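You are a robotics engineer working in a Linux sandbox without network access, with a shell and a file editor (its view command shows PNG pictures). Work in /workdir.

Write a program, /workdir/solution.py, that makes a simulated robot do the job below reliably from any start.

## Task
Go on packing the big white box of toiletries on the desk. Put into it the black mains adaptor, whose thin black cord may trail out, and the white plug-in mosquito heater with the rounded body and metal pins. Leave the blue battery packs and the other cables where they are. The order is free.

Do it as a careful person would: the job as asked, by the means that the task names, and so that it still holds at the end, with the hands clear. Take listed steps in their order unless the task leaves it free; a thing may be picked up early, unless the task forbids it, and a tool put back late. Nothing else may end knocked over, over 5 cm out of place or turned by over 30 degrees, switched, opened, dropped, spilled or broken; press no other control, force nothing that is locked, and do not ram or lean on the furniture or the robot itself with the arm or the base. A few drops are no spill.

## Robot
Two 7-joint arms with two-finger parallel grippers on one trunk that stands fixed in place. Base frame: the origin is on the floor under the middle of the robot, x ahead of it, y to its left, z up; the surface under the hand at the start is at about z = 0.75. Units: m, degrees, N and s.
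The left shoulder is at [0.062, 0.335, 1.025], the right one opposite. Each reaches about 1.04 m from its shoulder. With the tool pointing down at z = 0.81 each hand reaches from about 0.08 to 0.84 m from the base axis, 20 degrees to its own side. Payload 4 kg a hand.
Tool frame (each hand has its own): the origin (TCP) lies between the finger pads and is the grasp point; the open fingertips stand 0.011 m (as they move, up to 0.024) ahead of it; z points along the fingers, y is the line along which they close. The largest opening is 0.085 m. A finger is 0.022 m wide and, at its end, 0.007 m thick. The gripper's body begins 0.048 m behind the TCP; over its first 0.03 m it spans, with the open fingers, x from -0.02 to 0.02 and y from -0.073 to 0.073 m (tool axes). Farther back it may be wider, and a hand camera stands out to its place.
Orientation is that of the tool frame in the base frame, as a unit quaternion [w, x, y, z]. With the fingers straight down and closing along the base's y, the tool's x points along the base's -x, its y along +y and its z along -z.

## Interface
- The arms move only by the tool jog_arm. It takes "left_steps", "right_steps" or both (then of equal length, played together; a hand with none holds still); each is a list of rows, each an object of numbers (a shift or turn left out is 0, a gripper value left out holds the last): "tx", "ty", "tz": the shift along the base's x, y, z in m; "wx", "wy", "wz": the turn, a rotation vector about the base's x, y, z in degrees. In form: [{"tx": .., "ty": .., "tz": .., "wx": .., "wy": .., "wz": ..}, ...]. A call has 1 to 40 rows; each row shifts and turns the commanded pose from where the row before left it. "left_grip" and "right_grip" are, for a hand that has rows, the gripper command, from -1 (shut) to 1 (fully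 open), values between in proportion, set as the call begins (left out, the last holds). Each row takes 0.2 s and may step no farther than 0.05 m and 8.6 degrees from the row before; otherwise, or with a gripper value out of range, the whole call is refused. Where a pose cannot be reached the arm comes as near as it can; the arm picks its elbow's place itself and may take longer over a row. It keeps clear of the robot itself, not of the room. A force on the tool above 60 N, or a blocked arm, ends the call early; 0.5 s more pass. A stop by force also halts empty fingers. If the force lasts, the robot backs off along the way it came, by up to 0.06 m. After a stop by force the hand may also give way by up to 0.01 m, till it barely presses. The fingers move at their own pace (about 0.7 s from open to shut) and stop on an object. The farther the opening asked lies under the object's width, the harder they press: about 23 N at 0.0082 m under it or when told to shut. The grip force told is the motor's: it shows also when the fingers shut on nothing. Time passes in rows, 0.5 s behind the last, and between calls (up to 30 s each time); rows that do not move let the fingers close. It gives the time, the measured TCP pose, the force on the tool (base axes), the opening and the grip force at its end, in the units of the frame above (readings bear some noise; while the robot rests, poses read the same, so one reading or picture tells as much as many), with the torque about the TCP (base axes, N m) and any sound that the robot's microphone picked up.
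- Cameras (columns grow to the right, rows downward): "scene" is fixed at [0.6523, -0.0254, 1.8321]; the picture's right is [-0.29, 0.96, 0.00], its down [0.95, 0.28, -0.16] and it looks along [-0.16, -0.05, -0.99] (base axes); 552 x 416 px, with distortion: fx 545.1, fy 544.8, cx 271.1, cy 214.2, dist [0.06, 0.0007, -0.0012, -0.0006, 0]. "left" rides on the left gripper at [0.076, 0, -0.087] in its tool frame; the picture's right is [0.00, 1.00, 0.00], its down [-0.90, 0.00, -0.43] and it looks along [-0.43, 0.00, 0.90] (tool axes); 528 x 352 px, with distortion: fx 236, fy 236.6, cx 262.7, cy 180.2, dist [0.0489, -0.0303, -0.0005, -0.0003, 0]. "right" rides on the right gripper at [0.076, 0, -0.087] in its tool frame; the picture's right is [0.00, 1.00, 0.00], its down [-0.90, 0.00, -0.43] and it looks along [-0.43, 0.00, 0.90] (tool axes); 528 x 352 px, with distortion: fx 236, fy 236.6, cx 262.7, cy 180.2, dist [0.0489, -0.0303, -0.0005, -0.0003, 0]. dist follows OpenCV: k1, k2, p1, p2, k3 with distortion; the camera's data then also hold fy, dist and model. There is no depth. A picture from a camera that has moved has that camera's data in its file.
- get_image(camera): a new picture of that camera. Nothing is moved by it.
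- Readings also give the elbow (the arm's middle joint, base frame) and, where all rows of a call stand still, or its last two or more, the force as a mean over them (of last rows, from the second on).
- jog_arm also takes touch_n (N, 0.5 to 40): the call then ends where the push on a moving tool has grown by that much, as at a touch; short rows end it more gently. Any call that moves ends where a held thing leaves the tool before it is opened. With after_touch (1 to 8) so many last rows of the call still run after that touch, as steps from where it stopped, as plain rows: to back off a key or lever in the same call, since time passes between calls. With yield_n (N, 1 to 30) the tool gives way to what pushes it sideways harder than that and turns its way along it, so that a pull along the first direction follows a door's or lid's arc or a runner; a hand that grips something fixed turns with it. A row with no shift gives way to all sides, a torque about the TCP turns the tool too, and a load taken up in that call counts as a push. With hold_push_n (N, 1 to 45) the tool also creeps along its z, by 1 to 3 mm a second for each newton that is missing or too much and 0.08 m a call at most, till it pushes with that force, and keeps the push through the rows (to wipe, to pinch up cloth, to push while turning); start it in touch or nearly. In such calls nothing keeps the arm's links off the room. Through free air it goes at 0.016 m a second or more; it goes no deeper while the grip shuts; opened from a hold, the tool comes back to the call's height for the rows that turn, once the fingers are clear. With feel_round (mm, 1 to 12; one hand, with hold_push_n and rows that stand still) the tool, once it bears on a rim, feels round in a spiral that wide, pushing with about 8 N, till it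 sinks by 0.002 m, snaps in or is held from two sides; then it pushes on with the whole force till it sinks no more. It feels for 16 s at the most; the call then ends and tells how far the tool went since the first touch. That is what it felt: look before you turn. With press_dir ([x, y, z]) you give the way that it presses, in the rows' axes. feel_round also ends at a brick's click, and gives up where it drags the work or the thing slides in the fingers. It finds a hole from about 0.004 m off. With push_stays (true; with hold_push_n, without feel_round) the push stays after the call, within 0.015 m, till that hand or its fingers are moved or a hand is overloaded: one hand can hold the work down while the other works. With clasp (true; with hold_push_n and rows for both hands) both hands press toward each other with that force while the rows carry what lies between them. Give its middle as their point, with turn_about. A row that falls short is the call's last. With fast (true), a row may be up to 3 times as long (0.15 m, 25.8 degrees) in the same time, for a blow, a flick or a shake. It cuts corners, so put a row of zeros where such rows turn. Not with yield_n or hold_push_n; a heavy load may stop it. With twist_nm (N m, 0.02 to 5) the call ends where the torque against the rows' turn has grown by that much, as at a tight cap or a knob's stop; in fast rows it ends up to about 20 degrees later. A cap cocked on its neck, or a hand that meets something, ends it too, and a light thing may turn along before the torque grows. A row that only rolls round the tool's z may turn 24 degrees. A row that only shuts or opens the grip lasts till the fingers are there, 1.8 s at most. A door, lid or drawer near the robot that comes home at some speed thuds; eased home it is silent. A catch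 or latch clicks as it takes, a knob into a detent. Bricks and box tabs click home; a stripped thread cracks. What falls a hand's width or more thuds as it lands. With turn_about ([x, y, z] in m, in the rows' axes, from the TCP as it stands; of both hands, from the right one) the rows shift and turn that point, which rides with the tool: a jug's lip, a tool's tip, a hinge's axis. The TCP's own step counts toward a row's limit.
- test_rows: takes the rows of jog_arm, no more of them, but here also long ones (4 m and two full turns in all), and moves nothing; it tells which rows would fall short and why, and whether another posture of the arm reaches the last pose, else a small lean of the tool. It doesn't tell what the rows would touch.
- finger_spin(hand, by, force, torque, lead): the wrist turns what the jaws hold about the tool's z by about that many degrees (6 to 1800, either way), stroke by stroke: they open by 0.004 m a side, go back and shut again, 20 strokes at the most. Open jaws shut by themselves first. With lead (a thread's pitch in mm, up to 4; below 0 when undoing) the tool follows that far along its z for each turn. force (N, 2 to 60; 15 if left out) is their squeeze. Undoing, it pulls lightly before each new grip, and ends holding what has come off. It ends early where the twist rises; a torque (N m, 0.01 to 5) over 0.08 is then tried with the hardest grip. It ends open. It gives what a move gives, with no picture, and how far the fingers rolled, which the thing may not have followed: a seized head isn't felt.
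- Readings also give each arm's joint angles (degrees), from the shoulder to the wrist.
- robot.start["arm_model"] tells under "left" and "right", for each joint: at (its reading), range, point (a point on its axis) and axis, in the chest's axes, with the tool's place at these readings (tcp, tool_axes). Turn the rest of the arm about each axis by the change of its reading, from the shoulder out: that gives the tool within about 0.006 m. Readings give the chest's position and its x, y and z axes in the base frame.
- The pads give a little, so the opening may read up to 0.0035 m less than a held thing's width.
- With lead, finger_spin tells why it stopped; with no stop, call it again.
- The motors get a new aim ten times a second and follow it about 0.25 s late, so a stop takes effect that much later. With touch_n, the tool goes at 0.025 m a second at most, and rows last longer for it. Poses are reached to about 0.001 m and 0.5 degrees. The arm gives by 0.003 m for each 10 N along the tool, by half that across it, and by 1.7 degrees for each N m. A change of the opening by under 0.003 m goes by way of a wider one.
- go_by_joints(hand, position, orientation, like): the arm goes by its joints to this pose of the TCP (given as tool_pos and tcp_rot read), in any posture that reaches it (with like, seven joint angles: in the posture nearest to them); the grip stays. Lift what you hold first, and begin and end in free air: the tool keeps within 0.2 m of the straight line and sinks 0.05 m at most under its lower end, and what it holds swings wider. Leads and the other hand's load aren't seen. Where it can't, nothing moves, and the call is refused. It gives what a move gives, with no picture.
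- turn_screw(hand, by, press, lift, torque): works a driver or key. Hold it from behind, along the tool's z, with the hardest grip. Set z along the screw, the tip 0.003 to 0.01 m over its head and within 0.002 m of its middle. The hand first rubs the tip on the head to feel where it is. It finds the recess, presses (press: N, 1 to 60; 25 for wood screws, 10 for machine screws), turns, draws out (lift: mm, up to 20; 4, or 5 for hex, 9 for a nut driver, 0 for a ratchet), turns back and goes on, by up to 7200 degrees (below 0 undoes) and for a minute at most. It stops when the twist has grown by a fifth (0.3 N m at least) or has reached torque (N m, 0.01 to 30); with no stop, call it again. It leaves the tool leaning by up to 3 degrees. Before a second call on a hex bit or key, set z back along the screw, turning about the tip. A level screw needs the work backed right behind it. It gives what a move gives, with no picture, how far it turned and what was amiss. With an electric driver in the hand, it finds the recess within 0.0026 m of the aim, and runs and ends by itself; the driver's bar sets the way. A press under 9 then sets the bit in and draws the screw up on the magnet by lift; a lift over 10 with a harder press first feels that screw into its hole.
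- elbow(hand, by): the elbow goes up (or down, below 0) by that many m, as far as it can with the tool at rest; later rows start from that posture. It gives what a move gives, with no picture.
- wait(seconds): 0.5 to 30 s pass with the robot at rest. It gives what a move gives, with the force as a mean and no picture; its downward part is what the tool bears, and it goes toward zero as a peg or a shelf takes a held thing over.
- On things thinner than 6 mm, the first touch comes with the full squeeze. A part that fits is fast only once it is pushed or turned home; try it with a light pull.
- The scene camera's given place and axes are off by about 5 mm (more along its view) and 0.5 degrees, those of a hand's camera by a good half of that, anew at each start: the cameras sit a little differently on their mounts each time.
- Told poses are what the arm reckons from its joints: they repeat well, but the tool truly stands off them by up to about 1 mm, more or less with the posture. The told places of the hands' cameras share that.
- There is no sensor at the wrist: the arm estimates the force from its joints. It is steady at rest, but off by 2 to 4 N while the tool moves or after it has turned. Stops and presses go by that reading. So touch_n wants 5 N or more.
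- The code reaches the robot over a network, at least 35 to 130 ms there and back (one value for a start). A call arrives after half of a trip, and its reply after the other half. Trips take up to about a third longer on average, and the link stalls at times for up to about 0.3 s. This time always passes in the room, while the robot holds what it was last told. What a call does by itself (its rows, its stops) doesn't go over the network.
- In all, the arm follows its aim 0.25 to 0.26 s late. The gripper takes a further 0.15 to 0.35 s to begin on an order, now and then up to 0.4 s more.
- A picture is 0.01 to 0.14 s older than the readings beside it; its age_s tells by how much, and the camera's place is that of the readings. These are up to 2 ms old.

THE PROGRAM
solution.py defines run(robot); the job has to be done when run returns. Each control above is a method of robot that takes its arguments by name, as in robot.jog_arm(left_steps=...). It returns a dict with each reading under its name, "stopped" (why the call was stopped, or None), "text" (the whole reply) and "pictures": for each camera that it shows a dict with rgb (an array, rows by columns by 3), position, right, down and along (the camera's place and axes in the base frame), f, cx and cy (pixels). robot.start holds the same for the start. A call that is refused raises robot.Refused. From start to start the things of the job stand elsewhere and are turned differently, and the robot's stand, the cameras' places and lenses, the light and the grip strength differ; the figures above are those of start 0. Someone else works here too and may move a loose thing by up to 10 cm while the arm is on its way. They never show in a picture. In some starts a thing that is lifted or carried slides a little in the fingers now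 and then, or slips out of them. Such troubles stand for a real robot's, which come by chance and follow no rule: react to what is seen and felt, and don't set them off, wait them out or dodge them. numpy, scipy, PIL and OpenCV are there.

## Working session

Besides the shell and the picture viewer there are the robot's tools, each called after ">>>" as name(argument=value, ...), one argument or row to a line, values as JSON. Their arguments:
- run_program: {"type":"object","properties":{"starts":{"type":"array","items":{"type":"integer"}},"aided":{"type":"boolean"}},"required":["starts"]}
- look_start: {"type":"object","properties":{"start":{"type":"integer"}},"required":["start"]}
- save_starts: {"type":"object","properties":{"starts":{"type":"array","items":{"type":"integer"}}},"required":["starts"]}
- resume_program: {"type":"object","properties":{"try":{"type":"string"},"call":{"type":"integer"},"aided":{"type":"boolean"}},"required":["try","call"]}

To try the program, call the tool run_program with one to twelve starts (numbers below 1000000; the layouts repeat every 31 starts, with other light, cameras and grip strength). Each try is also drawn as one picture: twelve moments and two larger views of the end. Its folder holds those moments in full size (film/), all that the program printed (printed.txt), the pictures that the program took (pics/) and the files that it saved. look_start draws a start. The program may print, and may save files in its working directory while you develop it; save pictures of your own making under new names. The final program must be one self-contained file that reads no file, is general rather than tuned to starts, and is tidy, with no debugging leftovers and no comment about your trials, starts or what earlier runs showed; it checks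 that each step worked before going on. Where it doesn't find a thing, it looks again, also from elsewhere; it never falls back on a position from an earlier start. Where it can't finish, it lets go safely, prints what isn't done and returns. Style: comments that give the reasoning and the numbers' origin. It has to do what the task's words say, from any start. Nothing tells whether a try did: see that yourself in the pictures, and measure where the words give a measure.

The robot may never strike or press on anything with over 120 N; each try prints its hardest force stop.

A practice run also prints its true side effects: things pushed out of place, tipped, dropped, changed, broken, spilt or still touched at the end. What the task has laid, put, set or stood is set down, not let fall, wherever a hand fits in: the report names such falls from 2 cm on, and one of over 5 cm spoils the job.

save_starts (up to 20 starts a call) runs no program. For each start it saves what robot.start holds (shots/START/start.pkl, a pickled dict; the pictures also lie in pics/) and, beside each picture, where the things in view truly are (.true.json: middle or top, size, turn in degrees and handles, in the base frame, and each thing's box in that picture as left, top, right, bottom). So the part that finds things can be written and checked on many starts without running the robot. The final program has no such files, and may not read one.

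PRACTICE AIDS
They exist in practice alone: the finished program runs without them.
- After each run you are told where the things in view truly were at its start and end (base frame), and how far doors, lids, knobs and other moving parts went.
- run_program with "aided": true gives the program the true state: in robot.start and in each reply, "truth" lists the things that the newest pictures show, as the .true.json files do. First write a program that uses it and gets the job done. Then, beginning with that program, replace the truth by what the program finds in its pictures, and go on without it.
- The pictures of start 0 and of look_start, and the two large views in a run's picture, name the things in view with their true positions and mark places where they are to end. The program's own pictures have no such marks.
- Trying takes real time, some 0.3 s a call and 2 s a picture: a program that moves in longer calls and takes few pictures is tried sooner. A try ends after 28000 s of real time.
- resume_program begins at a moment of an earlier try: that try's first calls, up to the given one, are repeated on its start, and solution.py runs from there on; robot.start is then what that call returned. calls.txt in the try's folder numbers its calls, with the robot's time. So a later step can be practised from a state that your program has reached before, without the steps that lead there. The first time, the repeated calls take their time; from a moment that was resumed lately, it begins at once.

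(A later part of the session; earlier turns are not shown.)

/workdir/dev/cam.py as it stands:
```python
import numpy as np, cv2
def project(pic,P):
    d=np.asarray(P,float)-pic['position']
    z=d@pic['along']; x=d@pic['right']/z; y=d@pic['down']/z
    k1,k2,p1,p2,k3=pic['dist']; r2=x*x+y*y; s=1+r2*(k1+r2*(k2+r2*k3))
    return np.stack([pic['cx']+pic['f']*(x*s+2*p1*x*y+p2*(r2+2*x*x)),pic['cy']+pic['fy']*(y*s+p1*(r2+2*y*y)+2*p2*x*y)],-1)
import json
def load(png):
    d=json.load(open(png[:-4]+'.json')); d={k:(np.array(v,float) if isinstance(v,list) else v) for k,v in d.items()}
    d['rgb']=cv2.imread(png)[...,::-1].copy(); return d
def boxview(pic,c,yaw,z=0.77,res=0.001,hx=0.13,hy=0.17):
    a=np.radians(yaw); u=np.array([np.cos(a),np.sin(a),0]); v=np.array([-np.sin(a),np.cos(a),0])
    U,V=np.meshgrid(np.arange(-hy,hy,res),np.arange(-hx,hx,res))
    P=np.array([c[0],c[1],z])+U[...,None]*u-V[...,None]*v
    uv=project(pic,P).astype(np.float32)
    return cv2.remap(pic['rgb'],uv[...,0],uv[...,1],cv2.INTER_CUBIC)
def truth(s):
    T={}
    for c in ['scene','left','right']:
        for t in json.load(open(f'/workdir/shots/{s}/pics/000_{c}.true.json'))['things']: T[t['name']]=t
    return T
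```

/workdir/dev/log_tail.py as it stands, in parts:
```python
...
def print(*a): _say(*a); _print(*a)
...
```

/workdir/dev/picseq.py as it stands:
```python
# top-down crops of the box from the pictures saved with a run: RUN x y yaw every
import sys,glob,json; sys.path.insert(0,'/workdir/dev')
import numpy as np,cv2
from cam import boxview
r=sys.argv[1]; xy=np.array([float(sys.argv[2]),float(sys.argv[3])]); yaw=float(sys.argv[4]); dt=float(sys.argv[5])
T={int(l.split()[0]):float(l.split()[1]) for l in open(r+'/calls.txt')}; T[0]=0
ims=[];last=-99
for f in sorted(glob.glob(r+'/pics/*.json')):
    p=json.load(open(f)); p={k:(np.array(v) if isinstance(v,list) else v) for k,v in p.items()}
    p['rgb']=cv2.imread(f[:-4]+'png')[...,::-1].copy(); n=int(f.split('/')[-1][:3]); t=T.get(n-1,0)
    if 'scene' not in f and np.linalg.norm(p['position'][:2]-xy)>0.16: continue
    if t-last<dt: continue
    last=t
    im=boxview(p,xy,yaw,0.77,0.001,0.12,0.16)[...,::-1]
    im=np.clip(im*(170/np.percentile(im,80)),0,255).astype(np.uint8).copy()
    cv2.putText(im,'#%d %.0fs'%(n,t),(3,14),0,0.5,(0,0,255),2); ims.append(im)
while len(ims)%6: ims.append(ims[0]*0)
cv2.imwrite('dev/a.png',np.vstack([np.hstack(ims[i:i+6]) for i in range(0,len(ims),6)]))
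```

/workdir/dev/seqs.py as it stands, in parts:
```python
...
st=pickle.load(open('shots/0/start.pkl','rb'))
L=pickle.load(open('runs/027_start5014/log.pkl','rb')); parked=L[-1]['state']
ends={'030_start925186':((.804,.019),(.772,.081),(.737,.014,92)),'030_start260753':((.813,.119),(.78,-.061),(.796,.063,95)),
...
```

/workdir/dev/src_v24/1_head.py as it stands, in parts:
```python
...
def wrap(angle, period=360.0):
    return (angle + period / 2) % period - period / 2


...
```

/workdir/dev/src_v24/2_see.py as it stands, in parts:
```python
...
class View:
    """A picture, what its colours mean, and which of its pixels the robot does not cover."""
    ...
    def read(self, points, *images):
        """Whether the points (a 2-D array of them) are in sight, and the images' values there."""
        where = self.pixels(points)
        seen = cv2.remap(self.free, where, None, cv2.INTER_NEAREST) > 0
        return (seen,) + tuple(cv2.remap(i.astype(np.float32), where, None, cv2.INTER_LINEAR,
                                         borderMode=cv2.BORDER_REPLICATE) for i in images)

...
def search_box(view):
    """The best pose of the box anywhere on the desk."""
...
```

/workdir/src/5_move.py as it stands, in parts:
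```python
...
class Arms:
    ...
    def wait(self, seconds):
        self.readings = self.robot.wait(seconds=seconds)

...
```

>>> run_program(
  starts=[117542,906082,456789,383494,764253,578039,707938,498101,379331,900106,401017,408007],
)

```text
start 117542: the program ran to its end; ended at 237 s after 153 calls; force stops 0; side effects: none; picture: runs/031_start117542/film.png
truly, at the start (base frame, m): black mains adaptor middle [0.514, -0.144, 0.765], turned -92.0 degrees; big white box middle [0.706, -0.042, 0.812], turned 91.0 degrees; white plug-in mosquito heater middle [0.53, 0.158, 0.764], turned -90.0 degrees; black cord of the mains adaptor middle [0.424, -0.147, 0.756]; white carton of cotton buds middle [0.633, -0.143, 0.765], turned 91.0 degrees; white carton of thread middle [0.641, -0.177, 0.762], turned 91.0 degrees; small yellow pack of plasters middle [0.608, -0.041, 0.759], turned 89.0 degrees; barrel plug of the mains adaptor middle [0.512, -0.353, 0.754], turned -169.0 degrees
truly, at the end (base frame, m): black mains adaptor middle [0.788, -0.126, 0.789], turned 49.0 degrees; big white box middle [0.739, -0.063, 0.819], turned 75.0 degrees; white plug-in mosquito heater middle [0.667, -0.117, 0.797], turned 81.0 degrees; white carton of thread middle [0.639, -0.177, 0.775], turned 75.0 degrees; barrel plug of the mains adaptor middle [0.801, -0.245, 0.808], turned 149.0 degrees; thick white supply flex middle [0.664, 0.662, 0.738]; flat white carton of floss middle [0.708, -0.196, 0.77], turned 75.0 degrees; white carton of cotton buds middle [0.639, -0.146, 0.777], turned 71.0 degrees
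The mosquito heater lies in the box.
The mains adaptor lies in the box.
Not done: things in the box are still shifting.

start 906082: the program ran to its end; ended at 145 s after 81 calls; force stops 0; side effects: none; picture: runs/031_start906082/film.png
truly, at the start (base frame, m): black mains adaptor middle [0.514, -0.194, 0.765], turned -92.0 degrees; big white box middle [0.714, 0.094, 0.813], turned -84.0 degrees; white plug-in mosquito heater middle [0.53, 0.108, 0.764], turned -90.0 degrees; black cord of the mains adaptor middle [0.424, -0.197, 0.756]; barrel plug of the mains adaptor middle [0.512, -0.403, 0.754], turned -169.0 degrees
truly, at the end (base frame, m): black mains adaptor middle [0.763, 0.14, 0.789], turned 70.0 degrees; big white box middle [0.722, 0.093, 0.815], turned -81.0 degrees; white plug-in mosquito heater middle [0.734, 0.046, 0.771], turned 99.0 degrees; black cord of the mains adaptor middle [0.635, 0.212, 0.805]; barrel plug of the mains adaptor middle [0.598, 0.267, 0.754], turned -38.0 degrees; white carton of cotton pads middle [0.631, 0.214, 0.763], turned -81.0 degrees; thick white supply flex middle [0.664, 0.612, 0.738]; flat white carton of floss middle [0.696, 0.224, 0.758], turned -81.0 degrees; white usb charger middle [0.697, 0.185, 0.767], turned 98.0 degrees
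The mosquito heater lies in the box.
The mains adaptor lies in the box.

start 456789: the program ran to its end; ended at 105 s after 60 calls; force stops 0; side effects: none; picture: runs/031_start456789/film.png
truly, at the start (base frame, m): black mains adaptor middle [0.514, -0.094, 0.765], turned -92.0 degrees; big white box middle [0.713, 0.007, 0.812], turned 88.0 degrees; white plug-in mosquito heater middle [0.53, 0.208, 0.764], turned -90.0 degrees; black cord of the mains adaptor middle [0.424, -0.097, 0.756]; barrel plug of the mains adaptor middle [0.512, -0.303, 0.754], turned -169.0 degrees
truly, at the end (base frame, m): black mains adaptor middle [0.674, -0.044, 0.787], turned 88.0 degrees; big white box middle [0.713, 0.007, 0.812], turned 88.0 degrees; white plug-in mosquito heater middle [0.76, -0.057, 0.787], turned -30.0 degrees; black cord of the mains adaptor middle [0.65, -0.127, 0.84]; barrel plug of the mains adaptor middle [0.58, -0.135, 0.777], turned 137.0 degrees
The mosquito heater lies in the box.
The mains adaptor lies in the box.

start 383494: the program ran to its end; ended at 110 s after 59 calls; force stops 0; side effects: none; picture: runs/031_start383494/film.png
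truly, at the start (base frame, m): black mains adaptor middle [0.514, -0.144, 0.765], turned -92.0 degrees; big white box middle [0.712, -0.047, 0.812], turned 84.0 degrees; white plug-in mosquito heater middle [0.53, 0.158, 0.764], turned -90.0 degrees; cap of the toner bottle middle [0.622, 0.044, 0.765], turned -96.0 degrees; black cord of the mains adaptor middle [0.424, -0.147, 0.756]
truly, at the end (base frame, m): black mains adaptor middle [0.665, -0.142, 0.793], turned 176.0 degrees; big white box middle [0.712, -0.047, 0.812], turned 84.0 degrees; white plug-in mosquito heater middle [0.744, -0.109, 0.786], turned -91.0 degrees; white carton of thread middle [0.632, -0.173, 0.762], turned 84.0 degrees; thick white supply flex middle [0.664, 0.662, 0.738]
The mosquito heater lies in the box.
The mains adaptor lies in the box.

start 764253: the program ran to its end; ended at 175 s after 98 calls; force stops 0; side effects: none; picture: runs/031_start764253/film.png
truly, at the start (base frame, m): black mains adaptor middle [0.514, -0.144, 0.765], turned -92.0 degrees; big white box middle [0.724, 0.034, 0.812], turned -85.0 degrees; white plug-in mosquito heater middle [0.53, 0.158, 0.764], turned -90.0 degrees; black cord of the mains adaptor middle [0.424, -0.147, 0.756]; barrel plug of the mains adaptor middle [0.512, -0.353, 0.754], turned -169.0 degrees; white carton of cotton pads middle [0.642, 0.161, 0.762], turned -85.0 degrees; cap of the body lotion tube middle [0.635, -0.058, 0.767], turned -84.0 degrees
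truly, at the end (base frame, m): black mains adaptor middle [0.752, 0.077, 0.788], turned 4.0 degrees; big white box middle [0.724, 0.034, 0.812], turned -85.0 degrees; white plug-in mosquito heater middle [0.672, 0.096, 0.786], turned -82.0 degrees; thick white supply flex middle [0.664, 0.662, 0.738]; black cord of the mains adaptor middle [0.647, 0.101, 0.825]; white carton of cotton pads middle [0.642, 0.161, 0.762], turned -85.0 degrees
The mosquito heater lies in the box.
The mains adaptor lies in the box.

start 578039: the program ran to its end; ended at 184 s after 121 calls; force stops 0; side effects: none; picture: runs/031_start578039/film.png
truly, at the start (base frame, m): black mains adaptor middle [0.564, -0.144, 0.765], turned -92.0 degrees; big white box middle [0.772, 0.002, 0.812], turned 78.0 degrees; white plug-in mosquito heater middle [0.58, 0.158, 0.764], turned -90.0 degrees; black cord of the mains adaptor middle [0.474, -0.147, 0.756]; cap of the toner bottle middle [0.691, 0.101, 0.765], turned -102.0 degrees; barrel plug of the mains adaptor middle [0.562, -0.353, 0.754], turned -169.0 degrees; brown bottle of hair oil middle [0.712, 0.07, 0.766], turned 78.0 degrees; brown bottle of toner middle [0.723, 0.095, 0.765], turned -102.0 degrees
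truly, at the end (base frame, m): black mains adaptor middle [0.816, -0.084, 0.787], turned -63.0 degrees; big white box middle [0.772, 0.002, 0.812], turned 78.0 degrees; white plug-in mosquito heater middle [0.835, 0.08, 0.783], turned -151.0 degrees
The mosquito heater lies in the box.
The mains adaptor lies in the box.

start 707938: the program ran to its end; ended at 196 s after 132 calls; force stops 0; side effects: none; picture: runs/031_start707938/film.png
truly, at the start (base frame, m): black mains adaptor middle [0.514, -0.144, 0.765], turned -92.0 degrees; big white box middle [0.737, 0.014, 0.812], turned 92.0 degrees; white plug-in mosquito heater middle [0.53, 0.158, 0.764], turned -90.0 degrees; black cord of the mains adaptor middle [0.424, -0.147, 0.756]; white carton of cotton buds middle [0.666, -0.09, 0.765], turned 93.0 degrees; white carton of thread middle [0.675, -0.122, 0.762], turned 92.0 degrees; small yellow pack of plasters middle [0.639, 0.016, 0.759], turned 93.0 degrees; barrel plug of the mains adaptor middle [0.512, -0.353, 0.754], turned -169.0 degrees
truly, at the end (base frame, m): black mains adaptor middle [0.717, 0.09, 0.788], turned -10.0 degrees; big white box middle [0.737, 0.014, 0.812], turned 92.0 degrees; white plug-in mosquito heater middle [0.762, 0.089, 0.776], turned -112.0 degrees; thick white supply flex middle [0.664, 0.662, 0.738]
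The mosquito heater lies in the box.
The mains adaptor lies in the box.

start 498101: the program ran to its end; ended at 104 s after 59 calls; force stops 0; side effects: none; picture: runs/031_start498101/film.png
truly, at the start (base frame, m): black mains adaptor middle [0.514, -0.144, 0.765], turned -92.0 degrees; big white box middle [0.712, -0.047, 0.812], turned 84.0 degrees; white plug-in mosquito heater middle [0.53, 0.158, 0.764], turned -90.0 degrees; black cord of the mains adaptor middle [0.424, -0.147, 0.756]; cap of the toner bottle middle [0.622, 0.044, 0.765], turned -96.0 degrees; white carton of cotton buds middle [0.628, -0.139, 0.765], turned 84.0 degrees; white carton of thread middle [0.632, -0.173, 0.762], turned 84.0 degrees; brown bottle of hair oil middle [0.644, 0.006, 0.766], turned 83.0 degrees; brown bottle of toner middle [0.654, 0.04, 0.765], turned -96.0 degrees; small yellow pack of plasters middle [0.615, -0.034, 0.759], turned 82.0 degrees; barrel plug of the mains adaptor middle [0.512, -0.353, 0.754], turned -169.0 degrees; cap of the hair oil bottle middle [0.676, 0.003, 0.766], turned 83.0 degrees; white tube of shampoo middle [0.666, -0.076, 0.76], turned 84.0 degrees; white usb charger middle [0.713, -0.146, 0.766], turned 173.0 degrees; slim white toothbrush carton middle [0.703, -0.112, 0.762], turned 84.0 degrees; broad white shoe cloth carton middle [0.723, 0.075, 0.762], turned 84.0 degrees
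truly, at the end (base frame, m): black mains adaptor middle [0.688, -0.143, 0.794], turned 167.0 degrees; big white box middle [0.712, -0.047, 0.812], turned 84.0 degrees; white plug-in mosquito heater middle [0.758, -0.095, 0.78], turned 88.0 degrees; white carton of thread middle [0.632, -0.173, 0.762], turned 84.0 degrees
The mosquito heater lies in the box.
The mains adaptor lies in the box.

start 379331: the program ran to its end; ended at 105 s after 58 calls; force stops 0; side effects: none; picture: runs/031_start379331/film.png
truly, at the start (base frame, m): black mains adaptor middle [0.564, -0.144, 0.765], turned -92.0 degrees; big white box middle [0.762, 0.027, 0.812], turned 86.0 degrees; white plug-in mosquito heater middle [0.58, 0.158, 0.764], turned -90.0 degrees; black cord of the mains adaptor middle [0.474, -0.147, 0.756]; barrel plug of the mains adaptor middle [0.562, -0.353, 0.754], turned -169.0 degrees; white carton of cotton buds middle [0.681, -0.07, 0.765], turned 88.0 degrees; white carton of thread middle [0.687, -0.102, 0.762], turned 86.0 degrees
truly, at the end (base frame, m): black mains adaptor middle [0.824, 0.103, 0.788], turned -148.0 degrees; big white box middle [0.762, 0.027, 0.812], turned 86.0 degrees; white plug-in mosquito heater middle [0.819, -0.068, 0.784], turned -105.0 degrees; red switch of the socket block middle [0.38, 0.705, 0.778], turned to -12.0 degrees (shut -12.0, open 12.0)
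truly, parts that move: red switch of the socket block turns from -12 (shut) to 12 (open) degrees: -12 at the start, -12 to -12 on the way, -12 at the end
The mosquito heater lies in the box.
The mains adaptor lies in the box.

start 900106: the program ran to its end; ended at 158 s after 87 calls; force stops 0; side effects: none; picture: runs/031_start900106/film.png
truly, at the start (base frame, m): black mains adaptor middle [0.514, -0.144, 0.765], turned -92.0 degrees; big white box middle [0.706, -0.042, 0.812], turned 91.0 degrees; white plug-in mosquito heater middle [0.53, 0.158, 0.764], turned -90.0 degrees; black cord of the mains adaptor middle [0.424, -0.147, 0.756]; white carton of cotton buds middle [0.633, -0.143, 0.765], turned 91.0 degrees; white carton of thread middle [0.641, -0.177, 0.762], turned 91.0 degrees; barrel plug of the mains adaptor middle [0.512, -0.353, 0.754], turned -169.0 degrees; cap of the toner bottle middle [0.606, 0.038, 0.765], turned -89.0 degrees; small yellow pack of plasters middle [0.608, -0.041, 0.759], turned 89.0 degrees; brown bottle of toner middle [0.638, 0.038, 0.765], turned -89.0 degrees
truly, at the end (base frame, m): black mains adaptor middle [0.731, -0.107, 0.788], turned -90.0 degrees; big white box middle [0.706, -0.042, 0.812], turned 91.0 degrees; white plug-in mosquito heater middle [0.769, 0.062, 0.786], turned -151.0 degrees; barrel plug of the mains adaptor middle [0.527, -0.19, 0.755], turned 127.0 degrees; white carton of thread middle [0.641, -0.177, 0.762], turned 91.0 degrees; thick white supply flex middle [0.664, 0.662, 0.738]
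The mosquito heater lies in the box.
Setback with the mains adaptor: an arm was stopped: stopped in row 4 (left hand): the held thing left the tool; the commanded pose is now the measured one.
The mains adaptor lies in the box.

start 401017: the program ran to its end; ended at 105 s after 60 calls; force stops 0; side effects: none; picture: runs/031_start401017/film.png
truly, at the start (base frame, m): black mains adaptor middle [0.564, -0.144, 0.765], turned -92.0 degrees; big white box middle [0.785, 0.029, 0.812], turned -75.0 degrees; white plug-in mosquito heater middle [0.58, 0.158, 0.764], turned -90.0 degrees
truly, at the end (base frame, m): black mains adaptor middle [0.817, 0.091, 0.787], turned -70.0 degrees; big white box middle [0.785, 0.029, 0.812], turned -75.0 degrees; white plug-in mosquito heater middle [0.875, -0.055, 0.787], turned -57.0 degrees
truly, parts that move: red switch of the socket block turns from -12 (shut) to 12 (open) degrees: -12 at the start, -12 to -12 on the way, -12 at the end
The mosquito heater lies in the box.
The mains adaptor lies in the box.

start 408007: the simulator could not run this start; take another
```

View /workdir/runs/031_start900106/film.png

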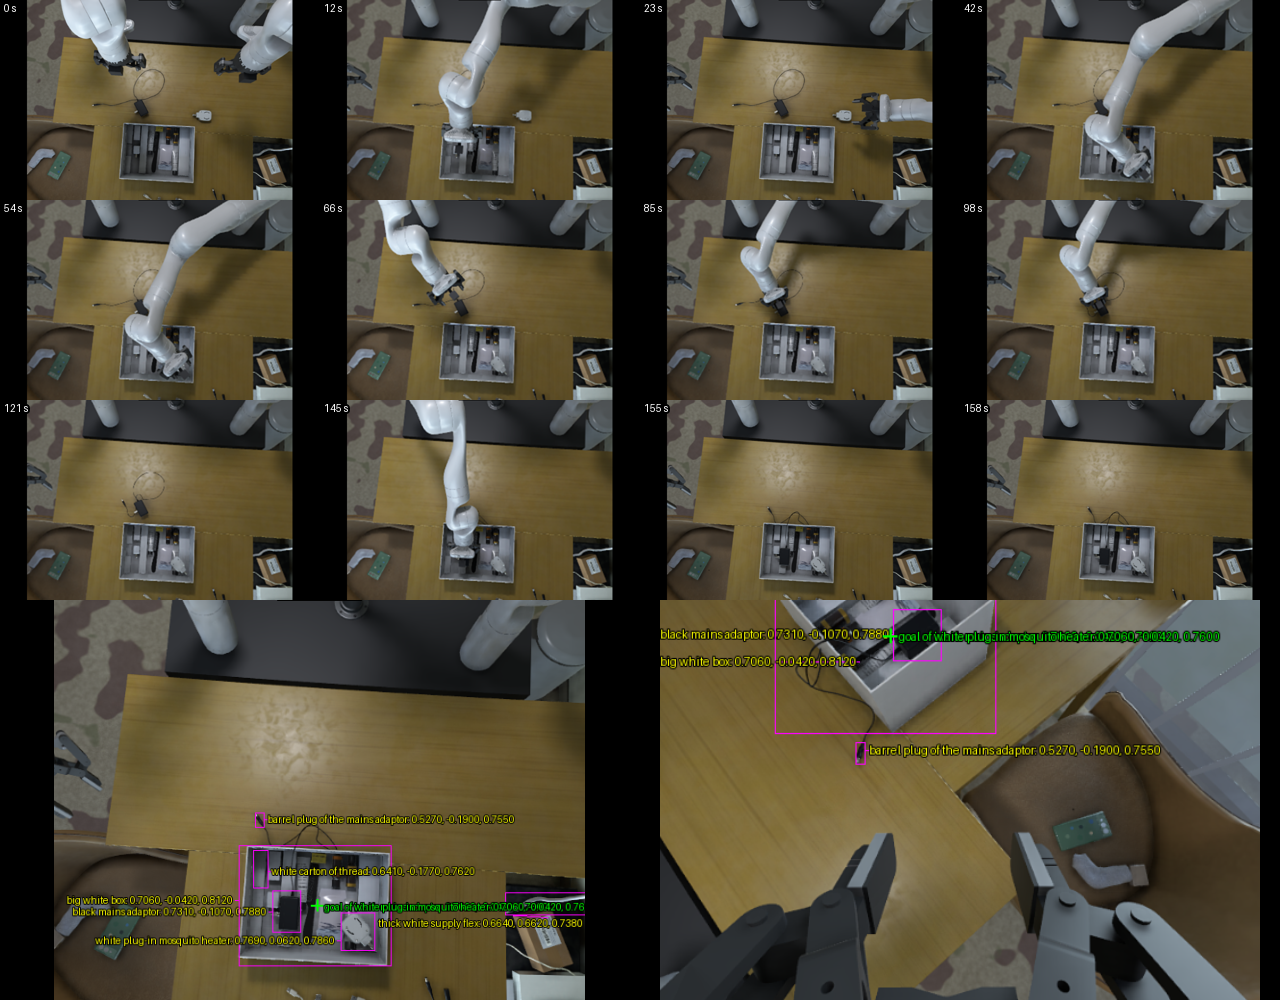

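```bash
cd /workdir && cat runs/031_start900106/calls.txt | cut -c1-150; ls runs/031_start900106/pics | grep png | tr '\n' ' '
```

```text
1 5.6 s jog_arm
2 5.7 s get_image
3 5.9 s get_image
4 8.8 s jog_arm
5 8.9 s get_image
6 10.3 s jog_arm
7 10.4 s get_image
8 11.8 s jog_arm
9 11.9 s get_image
10 13.1 s jog_arm
11 13.2 s get_image
12 20.5 s jog_arm
13 20.7 s test_rows
14 23.0 s jog_arm
15 23.2 s get_image
16 23.3 s get_image
17 29.2 s jog_arm
18 29.3 s get_image
19 32.3 s jog_arm
20 34.2 s jog_arm
21 36.4 s jog_arm
22 36.5 s test_rows
23 41.5 s jog_arm
24 41.6 s get_image
25 41.8 s get_image
26 48.0 s jog_arm
27 50.5 s jog_arm
28 51.7 s jog_arm
29 53.9 s jog_arm
30 56.2 s jog_arm
31 56.3 s get_image
32 57.6 s jog_arm
33 57.7 s get_image
34 59.0 s jog_arm
35 59.1 s get_image
36 60.4 s jog_arm
37 60.5 s get_image
38 65.6 s jog_arm
39 65.7 s get_image
40 69.5 s jog_arm
41 69.7 s test_rows
42 73.9 s jog_arm
43 74.1 s get_image
44 79.9 s jog_arm
45 80.0 s get_image
46 83.0 s jog_arm
47 84.9 s jog_arm
48 87.1 s jog_arm
49 87.2 s test_rows
50 88.5 s jog_arm
51 90.2 s wait
52 91.4 s jog_arm
53 98.2 s jog_arm
54 100.8 s jog_arm
55 102.2 s jog_arm
56 104.5 s jog_arm
57 109.7 s jog_arm
58 109.8 s get_image
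59 112.4 s jog_arm
60 112.6 s get_image
61 113.9 s jog_arm
62 114.0 s get_image
63 115.2 s jog_arm
64 115.4 s get_image
65 116.6 s jog_arm
66 116.7 s get_image
67 121.5 s jog_arm
68 121.6 s test_rows
69 124.2 s jog_arm
70 124.3 s get_image
71 130.2 s jog_arm
72 130.3 s get_image
73 133.1 s jog_arm
74 135.0 s jog_arm
75 137.2 s jog_arm
76 137.3 s test_rows
77 139.3 s jog_arm
78 139.4 s get_image
79 145.3 s jog_arm
80 148.2 s jog_arm
81 149.4 s jog_arm
82 151.4 s jog_arm
83 154.4 s jog_arm
84 154.7 s get_image
85 154.9 s get_image
86 157.6 s wait
87 157.7 s get_image
000_left.png 000_right.png 000_scene.png 003_left.png 004_scene.png 006_left.png 008_left.png 011_left.png 013_left.png 018_left.png 019_scene.png 022_left.png 030_left.png 031_scene.png 039_left.png 041_left.png 044_left.png 046_left.png 049_right.png 054_left.png 057_left.png 074_right.png 077_right.png 079_right.png 081_right.png 083_right.png 088_right.png 091_right.png 098_right.png 106_scene.png 107_scene.png 109_scene.png 
```

```bash
cd /workdir && cp solution.py dev/solution_v25.py && cat > solution.py <<'EOF'
import numpy as np
def run(robot):
    s=robot.start
    print(s.get("text"))
    print({k:v for k,v in s.items() if k not in("pictures","arm_model","text")})
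    for c in ("scene","right","left"): robot.get_image(camera=c)
    r=robot.wait(seconds=1.0); print(r["text"])
    for c in ("scene","right"): robot.get_image(camera=c)
EOF
```

```text
(no output)
```

>>> resume_program(
  try="runs/031_start900106",
  call=50,
)

```text
start 900106: the program ran to its end; ended at 91 s after 6 calls; force stops 0; side effects: adaptor is still touched; adaptor cord is still touched; picture: runs/032_start900106/film.png
truly, at the start (base frame, m): black mains adaptor middle [0.514, -0.144, 0.765], turned -92.0 degrees; big white box middle [0.706, -0.042, 0.812], turned 91.0 degrees; white plug-in mosquito heater middle [0.53, 0.158, 0.764], turned -90.0 degrees; black cord of the mains adaptor middle [0.424, -0.147, 0.756]; white carton of cotton buds middle [0.633, -0.143, 0.765], turned 91.0 degrees; white carton of thread middle [0.641, -0.177, 0.762], turned 91.0 degrees; barrel plug of the mains adaptor middle [0.512, -0.353, 0.754], turned -169.0 degrees; cap of the toner bottle middle [0.606, 0.038, 0.765], turned -89.0 degrees; small yellow pack of plasters middle [0.608, -0.041, 0.759], turned 89.0 degrees; brown bottle of toner middle [0.638, 0.038, 0.765], turned -89.0 degrees
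truly, at the end (base frame, m): black mains adaptor middle [0.556, -0.145, 0.923], turned -40.0 degrees; big white box middle [0.706, -0.042, 0.812], turned 91.0 degrees; white plug-in mosquito heater middle [0.769, 0.062, 0.786], turned -152.0 degrees; black cord of the mains adaptor middle [0.491, -0.132, 0.847]; barrel plug of the mains adaptor middle [0.488, -0.222, 0.767], turned 160.0 degrees; white carton of cotton buds middle [0.633, -0.143, 0.765], turned 91.0 degrees; white carton of thread middle [0.641, -0.177, 0.762], turned 91.0 degrees; small yellow pack of plasters middle [0.608, -0.041, 0.759], turned 89.0 degrees; white tube of shampoo middle [0.664, -0.076, 0.76], turned 90.0 degrees; brown bottle of hair oil middle [0.632, 0.003, 0.765], turned 90.0 degrees; white usb charger middle [0.719, -0.14, 0.766], turned 178.0 degrees; slim white toothbrush carton middle [0.705, -0.108, 0.762], turned 91.0 degrees; flat white carton of floss middle [0.714, -0.176, 0.758], turned 91.0 degrees; cap of the toner bottle middle [0.606, 0.038, 0.765], turned -89.0 degrees; cap of the hair oil bottle middle [0.664, 0.003, 0.765], turned 90.0 degrees; cap of the shampoo tube middle [0.721, -0.076, 0.767], turned 90.0 degrees
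8, 74.3, -44.9]
left_elbow: [0.129, -0.0389, 1.216]
right_tool_pos: [0.5404, -0.4408, 1.1005]
right_tcp_rot: [-0.129, 0.865, 0.402, 0.272]
right_force: [1.1, 2.3, -1.3]
right_ft_torque: [-0.57, 0.07, -0.17]
right_width: 0.0851
right_grip_force: 0.0
right_joint angles: [-40.3, 19.2, -8.8, 83.7, -33.1, 74.9, 90.2]
right_elbow: [0.161, -0.4231, 1.4231]
left joints allow a turn about the tool's z of: [250.0, -140.0]
chest position: [-0.0, -0.0001, 1.0248]
chest axes: [[1.0, 0.0001, 0.0], [-0.0001, 1.0, 0.0001], [0.0, -0.0001, 1.0]]
stopped in row 4 (left hand): the held thing left the tool; the commanded pose is now the measured one
{'stopped': 'stopped in row 4 (left hand): the held thing left the tool; the commanded pose is now the measured one', 'time_s': 88.5, 'left_tool_pos': [0.5322, -0.1452, 0.9403], 'left_tcp_rot': [-0.033, 0.967, 0.138, 0.211], 'left_force': [-1.5, -0.7, -0.4], 'left_ft_torque': [-0.03, -0.08, 0.04], 'left_width': 0.0429, 'left_grip_force': 34.8, 'left_joint angles': [80.9, 62.2, 73.6, 57.9, -40.8, 74.3, -44.9], 'left_elbow': [0.129, -0.0389, 1.216], 'right_tool_pos': [0.5404, -0.4408, 1.1005], 'right_tcp_rot': [-0.129, 0.865, 0.402, 0.272], 'right_force': [1.1, 2.3, -1.3], 'right_ft_torque': [-0.57, 0.07, -0.17], 'right_width': 0.0851, 'right_grip_force': 0.0, 'right_joint angles': [-40.3, 19.2, -8.8, 83.7, -33.1, 74.9, 90.2], 'right_elbow': [0.161, -0.4231, 1.4231], "left joints allow a turn about the tool's z of": [250.0, -140.0], 'chest position': [-0.0, -0.0001, 1.0248], 'chest axes': [[1.0, 0.0001, 0.0], [-0.0001, 1.0, 0.0001], [0.0, -0.0001, 1.0]], 'stopped in row 4 (left hand)': 'the held thing left the tool; the commanded pose is now the measured one'}
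time_s: 90.5
left_tool_pos: [0.5324, -0.144, 0.939]
left_tcp_rot: [-0.032, 0.968, 0.14, 0.208]
left_force: [-1.2, -1.7, 1.0]
left_mean force: [-0.81, -1.77, 0.55]
left_ft_torque: [0.26, -0.06, 0.08]
left_width: 0.0429
left_grip_force: 34.9
left_joint angles: [80.7, 62.1, 73.4, 58.0, -41.0, 74.4, -44.8]
left_elbow: [0.1299, -0.038, 1.2159]
right_tool_pos: [0.5401, -0.4409, 1.1006]
right_tcp_rot: [-0.129, 0.865, 0.402, 0.272]
right_force: [-0.3, 2.6, -2.3]
right_mean force: [-0.34, 2.91, -1.6]
right_ft_torque: [-0.44, -0.15, -0.22]
right_width: 0.0851
right_grip_force: 0.0
right_joint angles: [-40.4, 19.2, -8.8, 83.7, -33.1, 74.9, 90.2]
right_elbow: [0.161, -0.4231, 1.4231]
chest position: [-0.0001, -0.0001, 1.0248]
chest axes: [[1.0, 0.0, 0.0], [0.0, 1.0, 0.0], [0.0, 0.0, 1.0]]
```

```bash
cd /workdir && cp dev/solution_v25.py solution.py && ls runs/032_start900106/pics && python3 - <<'EOF'
import cv2,glob,numpy as np
fs=sorted(glob.glob('runs/032_start900106/pics/*.png'))
fs=['runs/031_start900106/pics/054_left.png','runs/031_start900106/pics/057_left.png']+[f for f in fs if 'right' not in f]+['runs/031_start900106/pics/074_right.png']
ims=[]
for f in fs:
    im=cv2.imread(f); im=cv2.copyMakeBorder(im,0,416-im.shape[0],0,552-im.shape[1],0); cv2.putText(im,f[5:8]+f.split('/')[-1],(3,14),0,0.5,(0,0,255),2); ims.append(im)
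while len(ims)%3: ims.append(ims[0]*0)
cv2.imwrite('dev/a.png',np.vstack([np.hstack(ims[i:i+3]) for i in range(0,len(ims),3)]))
EOF
```

```text
065_scene.json
065_scene.png
066_right.json
066_right.png
067_left.json
067_left.png
069_scene.json
069_scene.png
070_right.json
070_right.png
```

View /workdir/dev/a.png

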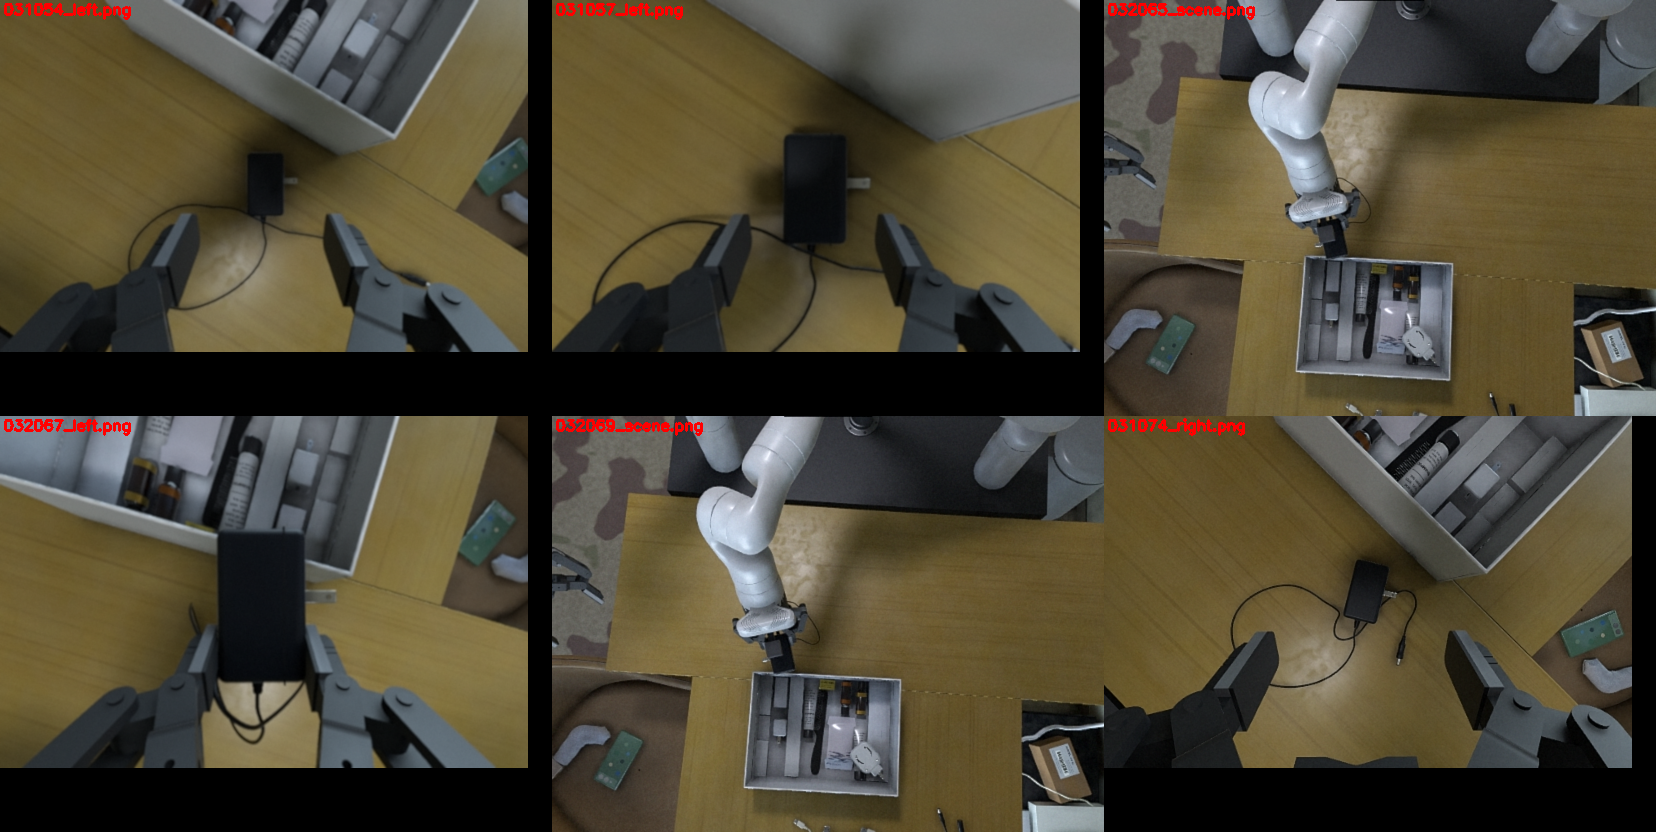

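```bash
cd /workdir && md5sum solution.py && grep -v "wait\|get_image" runs/031_start117542/calls.txt | tail -8 && python3 dev/picseq.py runs/031_start117542 0.72 -0.05 85 9 && echo ok
```

```text
08e040501b791d7bb950f5c1d3f9a477  solution.py
47 86.3 s jog_arm
48 86.4 s test_rows
49 88.4 s jog_arm
51 94.6 s jog_arm
52 96.5 s jog_arm
53 97.9 s jog_arm
54 99.9 s jog_arm
55 102.9 s jog_arm
ok
```

View /workdir/runs/031_start117542/film.png

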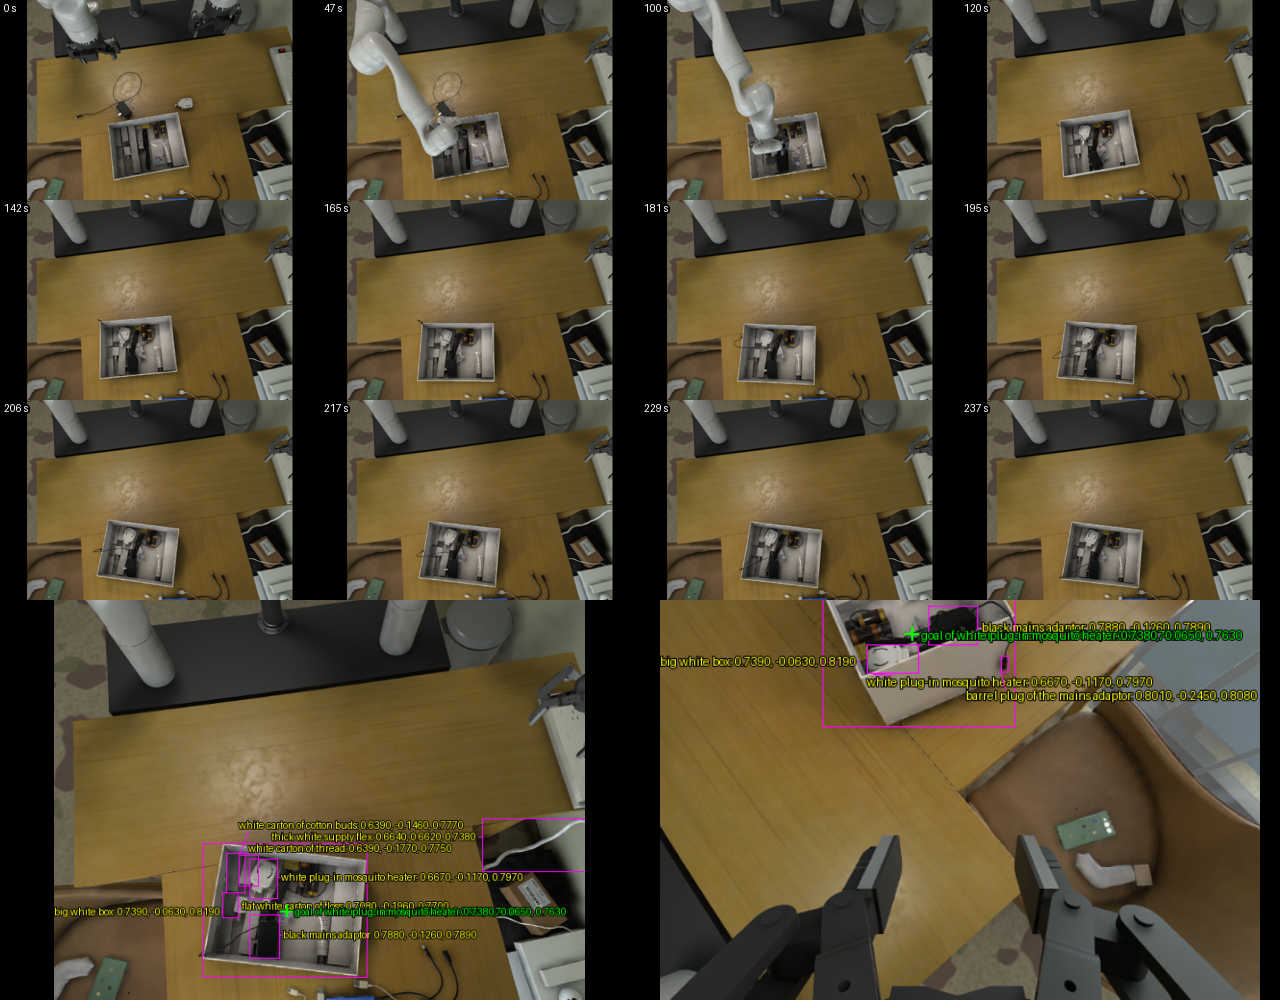

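View /workdir/dev/a.png

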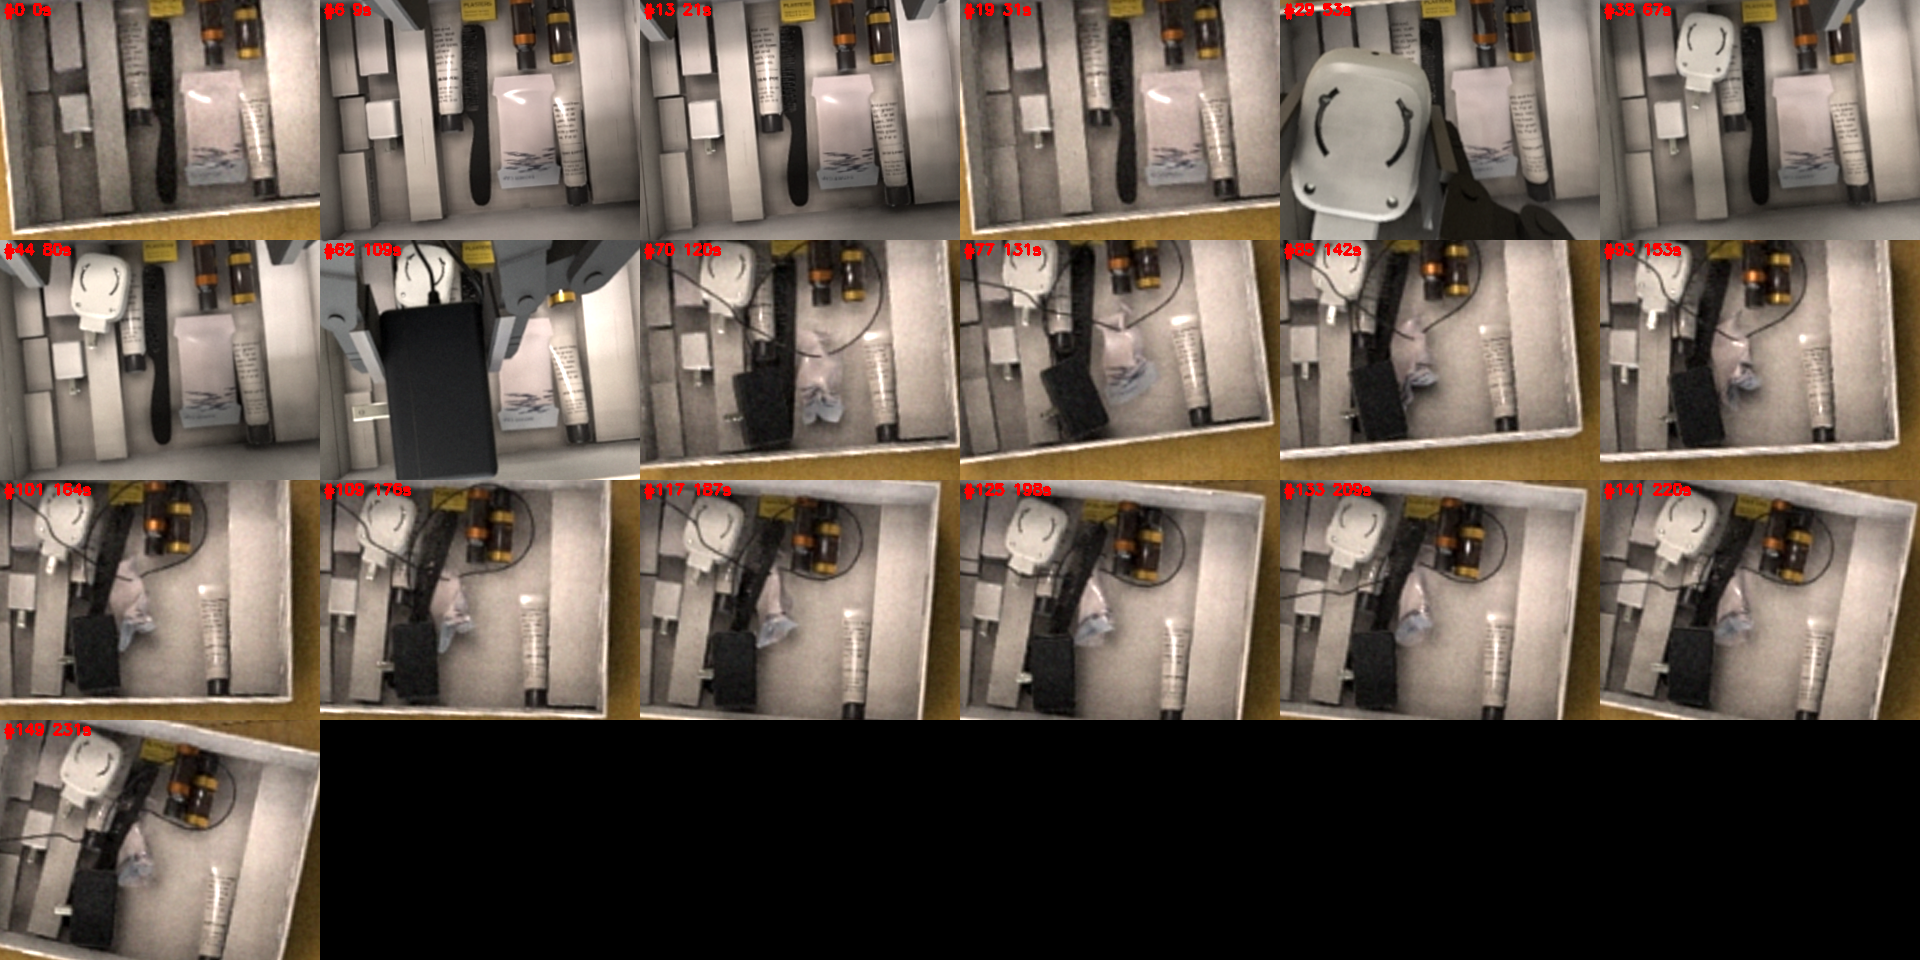

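```bash
cd /workdir && cat dev/triple.py; cat dev/cam.py | head -40
```

```text
import sys,pickle,glob; sys.path.insert(0,'/workdir/dev')
exec(''.join(open(f).read() for f in sorted(glob.glob('/workdir/src/[1-4]_*.py'))))
from cam import boxview
ims=[]
for r in sys.argv[1:]:
    L=pickle.load(open(r+'/log.pkl','rb')); E=pickle.load(open(r+'/events.pkl','rb'))
    M=[e for e in E if e[0]=='measure_box']; d=[e[1] for e in E if e[0]=='dark_body_at']
    if not d or len(M)<2: continue
    rest=[x for x in open(r+'/printed.txt') if x.startswith('rest')]
    row=[]
    for i,b in ((M[0][1]-1,M[0][2]),(M[1][1]-1,M[1][2]),(d[-1]-1,M[-1][2])):
        l=L[i]; p={k:(np.array(v) if isinstance(v,list) else v) for k,v in l['pic'].items()}
        yaw=b['yaw'] if abs(wrap(b['yaw']-90))<90 else b['yaw']+180
        im=boxview(p,b['xy'],yaw,0.77,0.0014,0.112,0.147)[...,::-1]
        im=np.clip(im*(170/np.percentile(im,80)),0,255).astype(np.uint8).copy(); row.append(im)
    im=np.hstack(row+[row[0][:,:8]*0]); n=int(r.split('start')[-1])
    cv2.putText(im,'%d (L%d) %s'%(n,n%31,rest[0][5:22] if rest else ''),(3,14),0,0.5,(0,0,255),2); ims.append(im)
while len(ims)%3: ims.append(ims[0]*0)
cv2.imwrite('dev/a.png',np.vstack([np.hstack(ims[i:i+3]) for i in range(0,len(ims),3)]))
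import numpy as np, cv2
def project(pic,P):
    d=np.asarray(P,float)-pic['position']
    z=d@pic['along']; x=d@pic['right']/z; y=d@pic['down']/z
    k1,k2,p1,p2,k3=pic['dist']; r2=x*x+y*y; s=1+r2*(k1+r2*(k2+r2*k3))
    return np.stack([pic['cx']+pic['f']*(x*s+2*p1*x*y+p2*(r2+2*x*x)),pic['cy']+pic['fy']*(y*s+p1*(r2+2*y*y)+2*p2*x*y)],-1)
import json
def load(png):
    d=json.load(open(png[:-4]+'.json')); d={k:(np.array(v,float) if isinstance(v,list) else v) for k,v in d.items()}
    d['rgb']=cv2.imread(png)[...,::-1].copy(); return d
def boxview(pic,c,yaw,z=0.77,res=0.001,hx=0.13,hy=0.17):
    a=np.radians(yaw); u=np.array([np.cos(a),np.sin(a),0]); v=np.array([-np.sin(a),np.cos(a),0])
    U,V=np.meshgrid(np.arange(-hy,hy,res),np.arange(-hx,hx,res))
    P=np.array([c[0],c[1],z])+U[...,None]*u-V[...,None]*v
    uv=project(pic,P).astype(np.float32)
    return cv2.remap(pic['rgb'],uv[...,0],uv[...,1],cv2.INTER_CUBIC)
def truth(s):
    T={}
    for c in ['scene','left','right']:
        for t in json.load(open(f'/workdir/shots/{s}/pics/000_{c}.true.json'))['things']: T[t['name']]=t
    return T
```

```bash
cd /workdir && cat > dev/triple2.py <<'EOF'
# clean runs: box at the start, when the adaptor hangs over it, just after, and at the end
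import sys,pickle,glob,json; sys.path.insert(0,'/workdir/dev')
exec(''.join(open(f).read() for f in sorted(glob.glob('/workdir/src/[1-4]_*.py'))))
from cam import boxview,load
parked=pickle.load(open('runs/027_start5014/log.pkl','rb'))[-1]['state']
ims=[]
for r in sys.argv[1:]:
    fs=sorted(glob.glob(r+'/pics/*.png'))
    if not fs: continue
    hands=[f for f in fs if 'scene' not in f]; last=hands[-1]
    after=[f for f in fs if 'scene' in f and f>last]
    if not after: continue
    box=search_box(View('scene',load(after[0]),parked)); yaw=box.yaw if abs(wrap(box.yaw-90))<90 else box.yaw+180
    over=[f for f in hands[:-1] if np.linalg.norm(load(f)['position'][:2]-box.xy)<0.05 and load(f)['position'][2]>1.06]
    row=[]
    for f in (r+'/pics/000_scene.png',over[-1],after[0],after[-1]):
        im=boxview(load(f),box.xy,yaw,0.77,0.0014,0.119,0.154)[...,::-1]
        row.append(np.clip(im*(170/np.percentile(im,80)),0,255).astype(np.uint8))
    im=np.hstack(row+[row[0][:,:8]*0]); n=int(r.split('start')[-1])
    cv2.putText(im,'%d (L%d) looks %d'%(n,n%31,len(after)-2),(3,14),0,0.5,(0,0,255),2); ims.append(im)
while len(ims)%2: ims.append(ims[0]*0)
cv2.imwrite('dev/a.png',np.vstack([np.hstack(ims[i:i+2]) for i in range(0,len(ims),2)]))
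EOF
python3 dev/triple2.py runs/031_* runs/030_start{598552,925186,260753,696019,634844} && cp dev/a.png dev/b1.png && python3 dev/triple2.py runs/029_* runs/030_start{110466,289445,29780,701049,521390,374211} && cp dev/a.png dev/b2.png && echo ok
```

```text
ok
```

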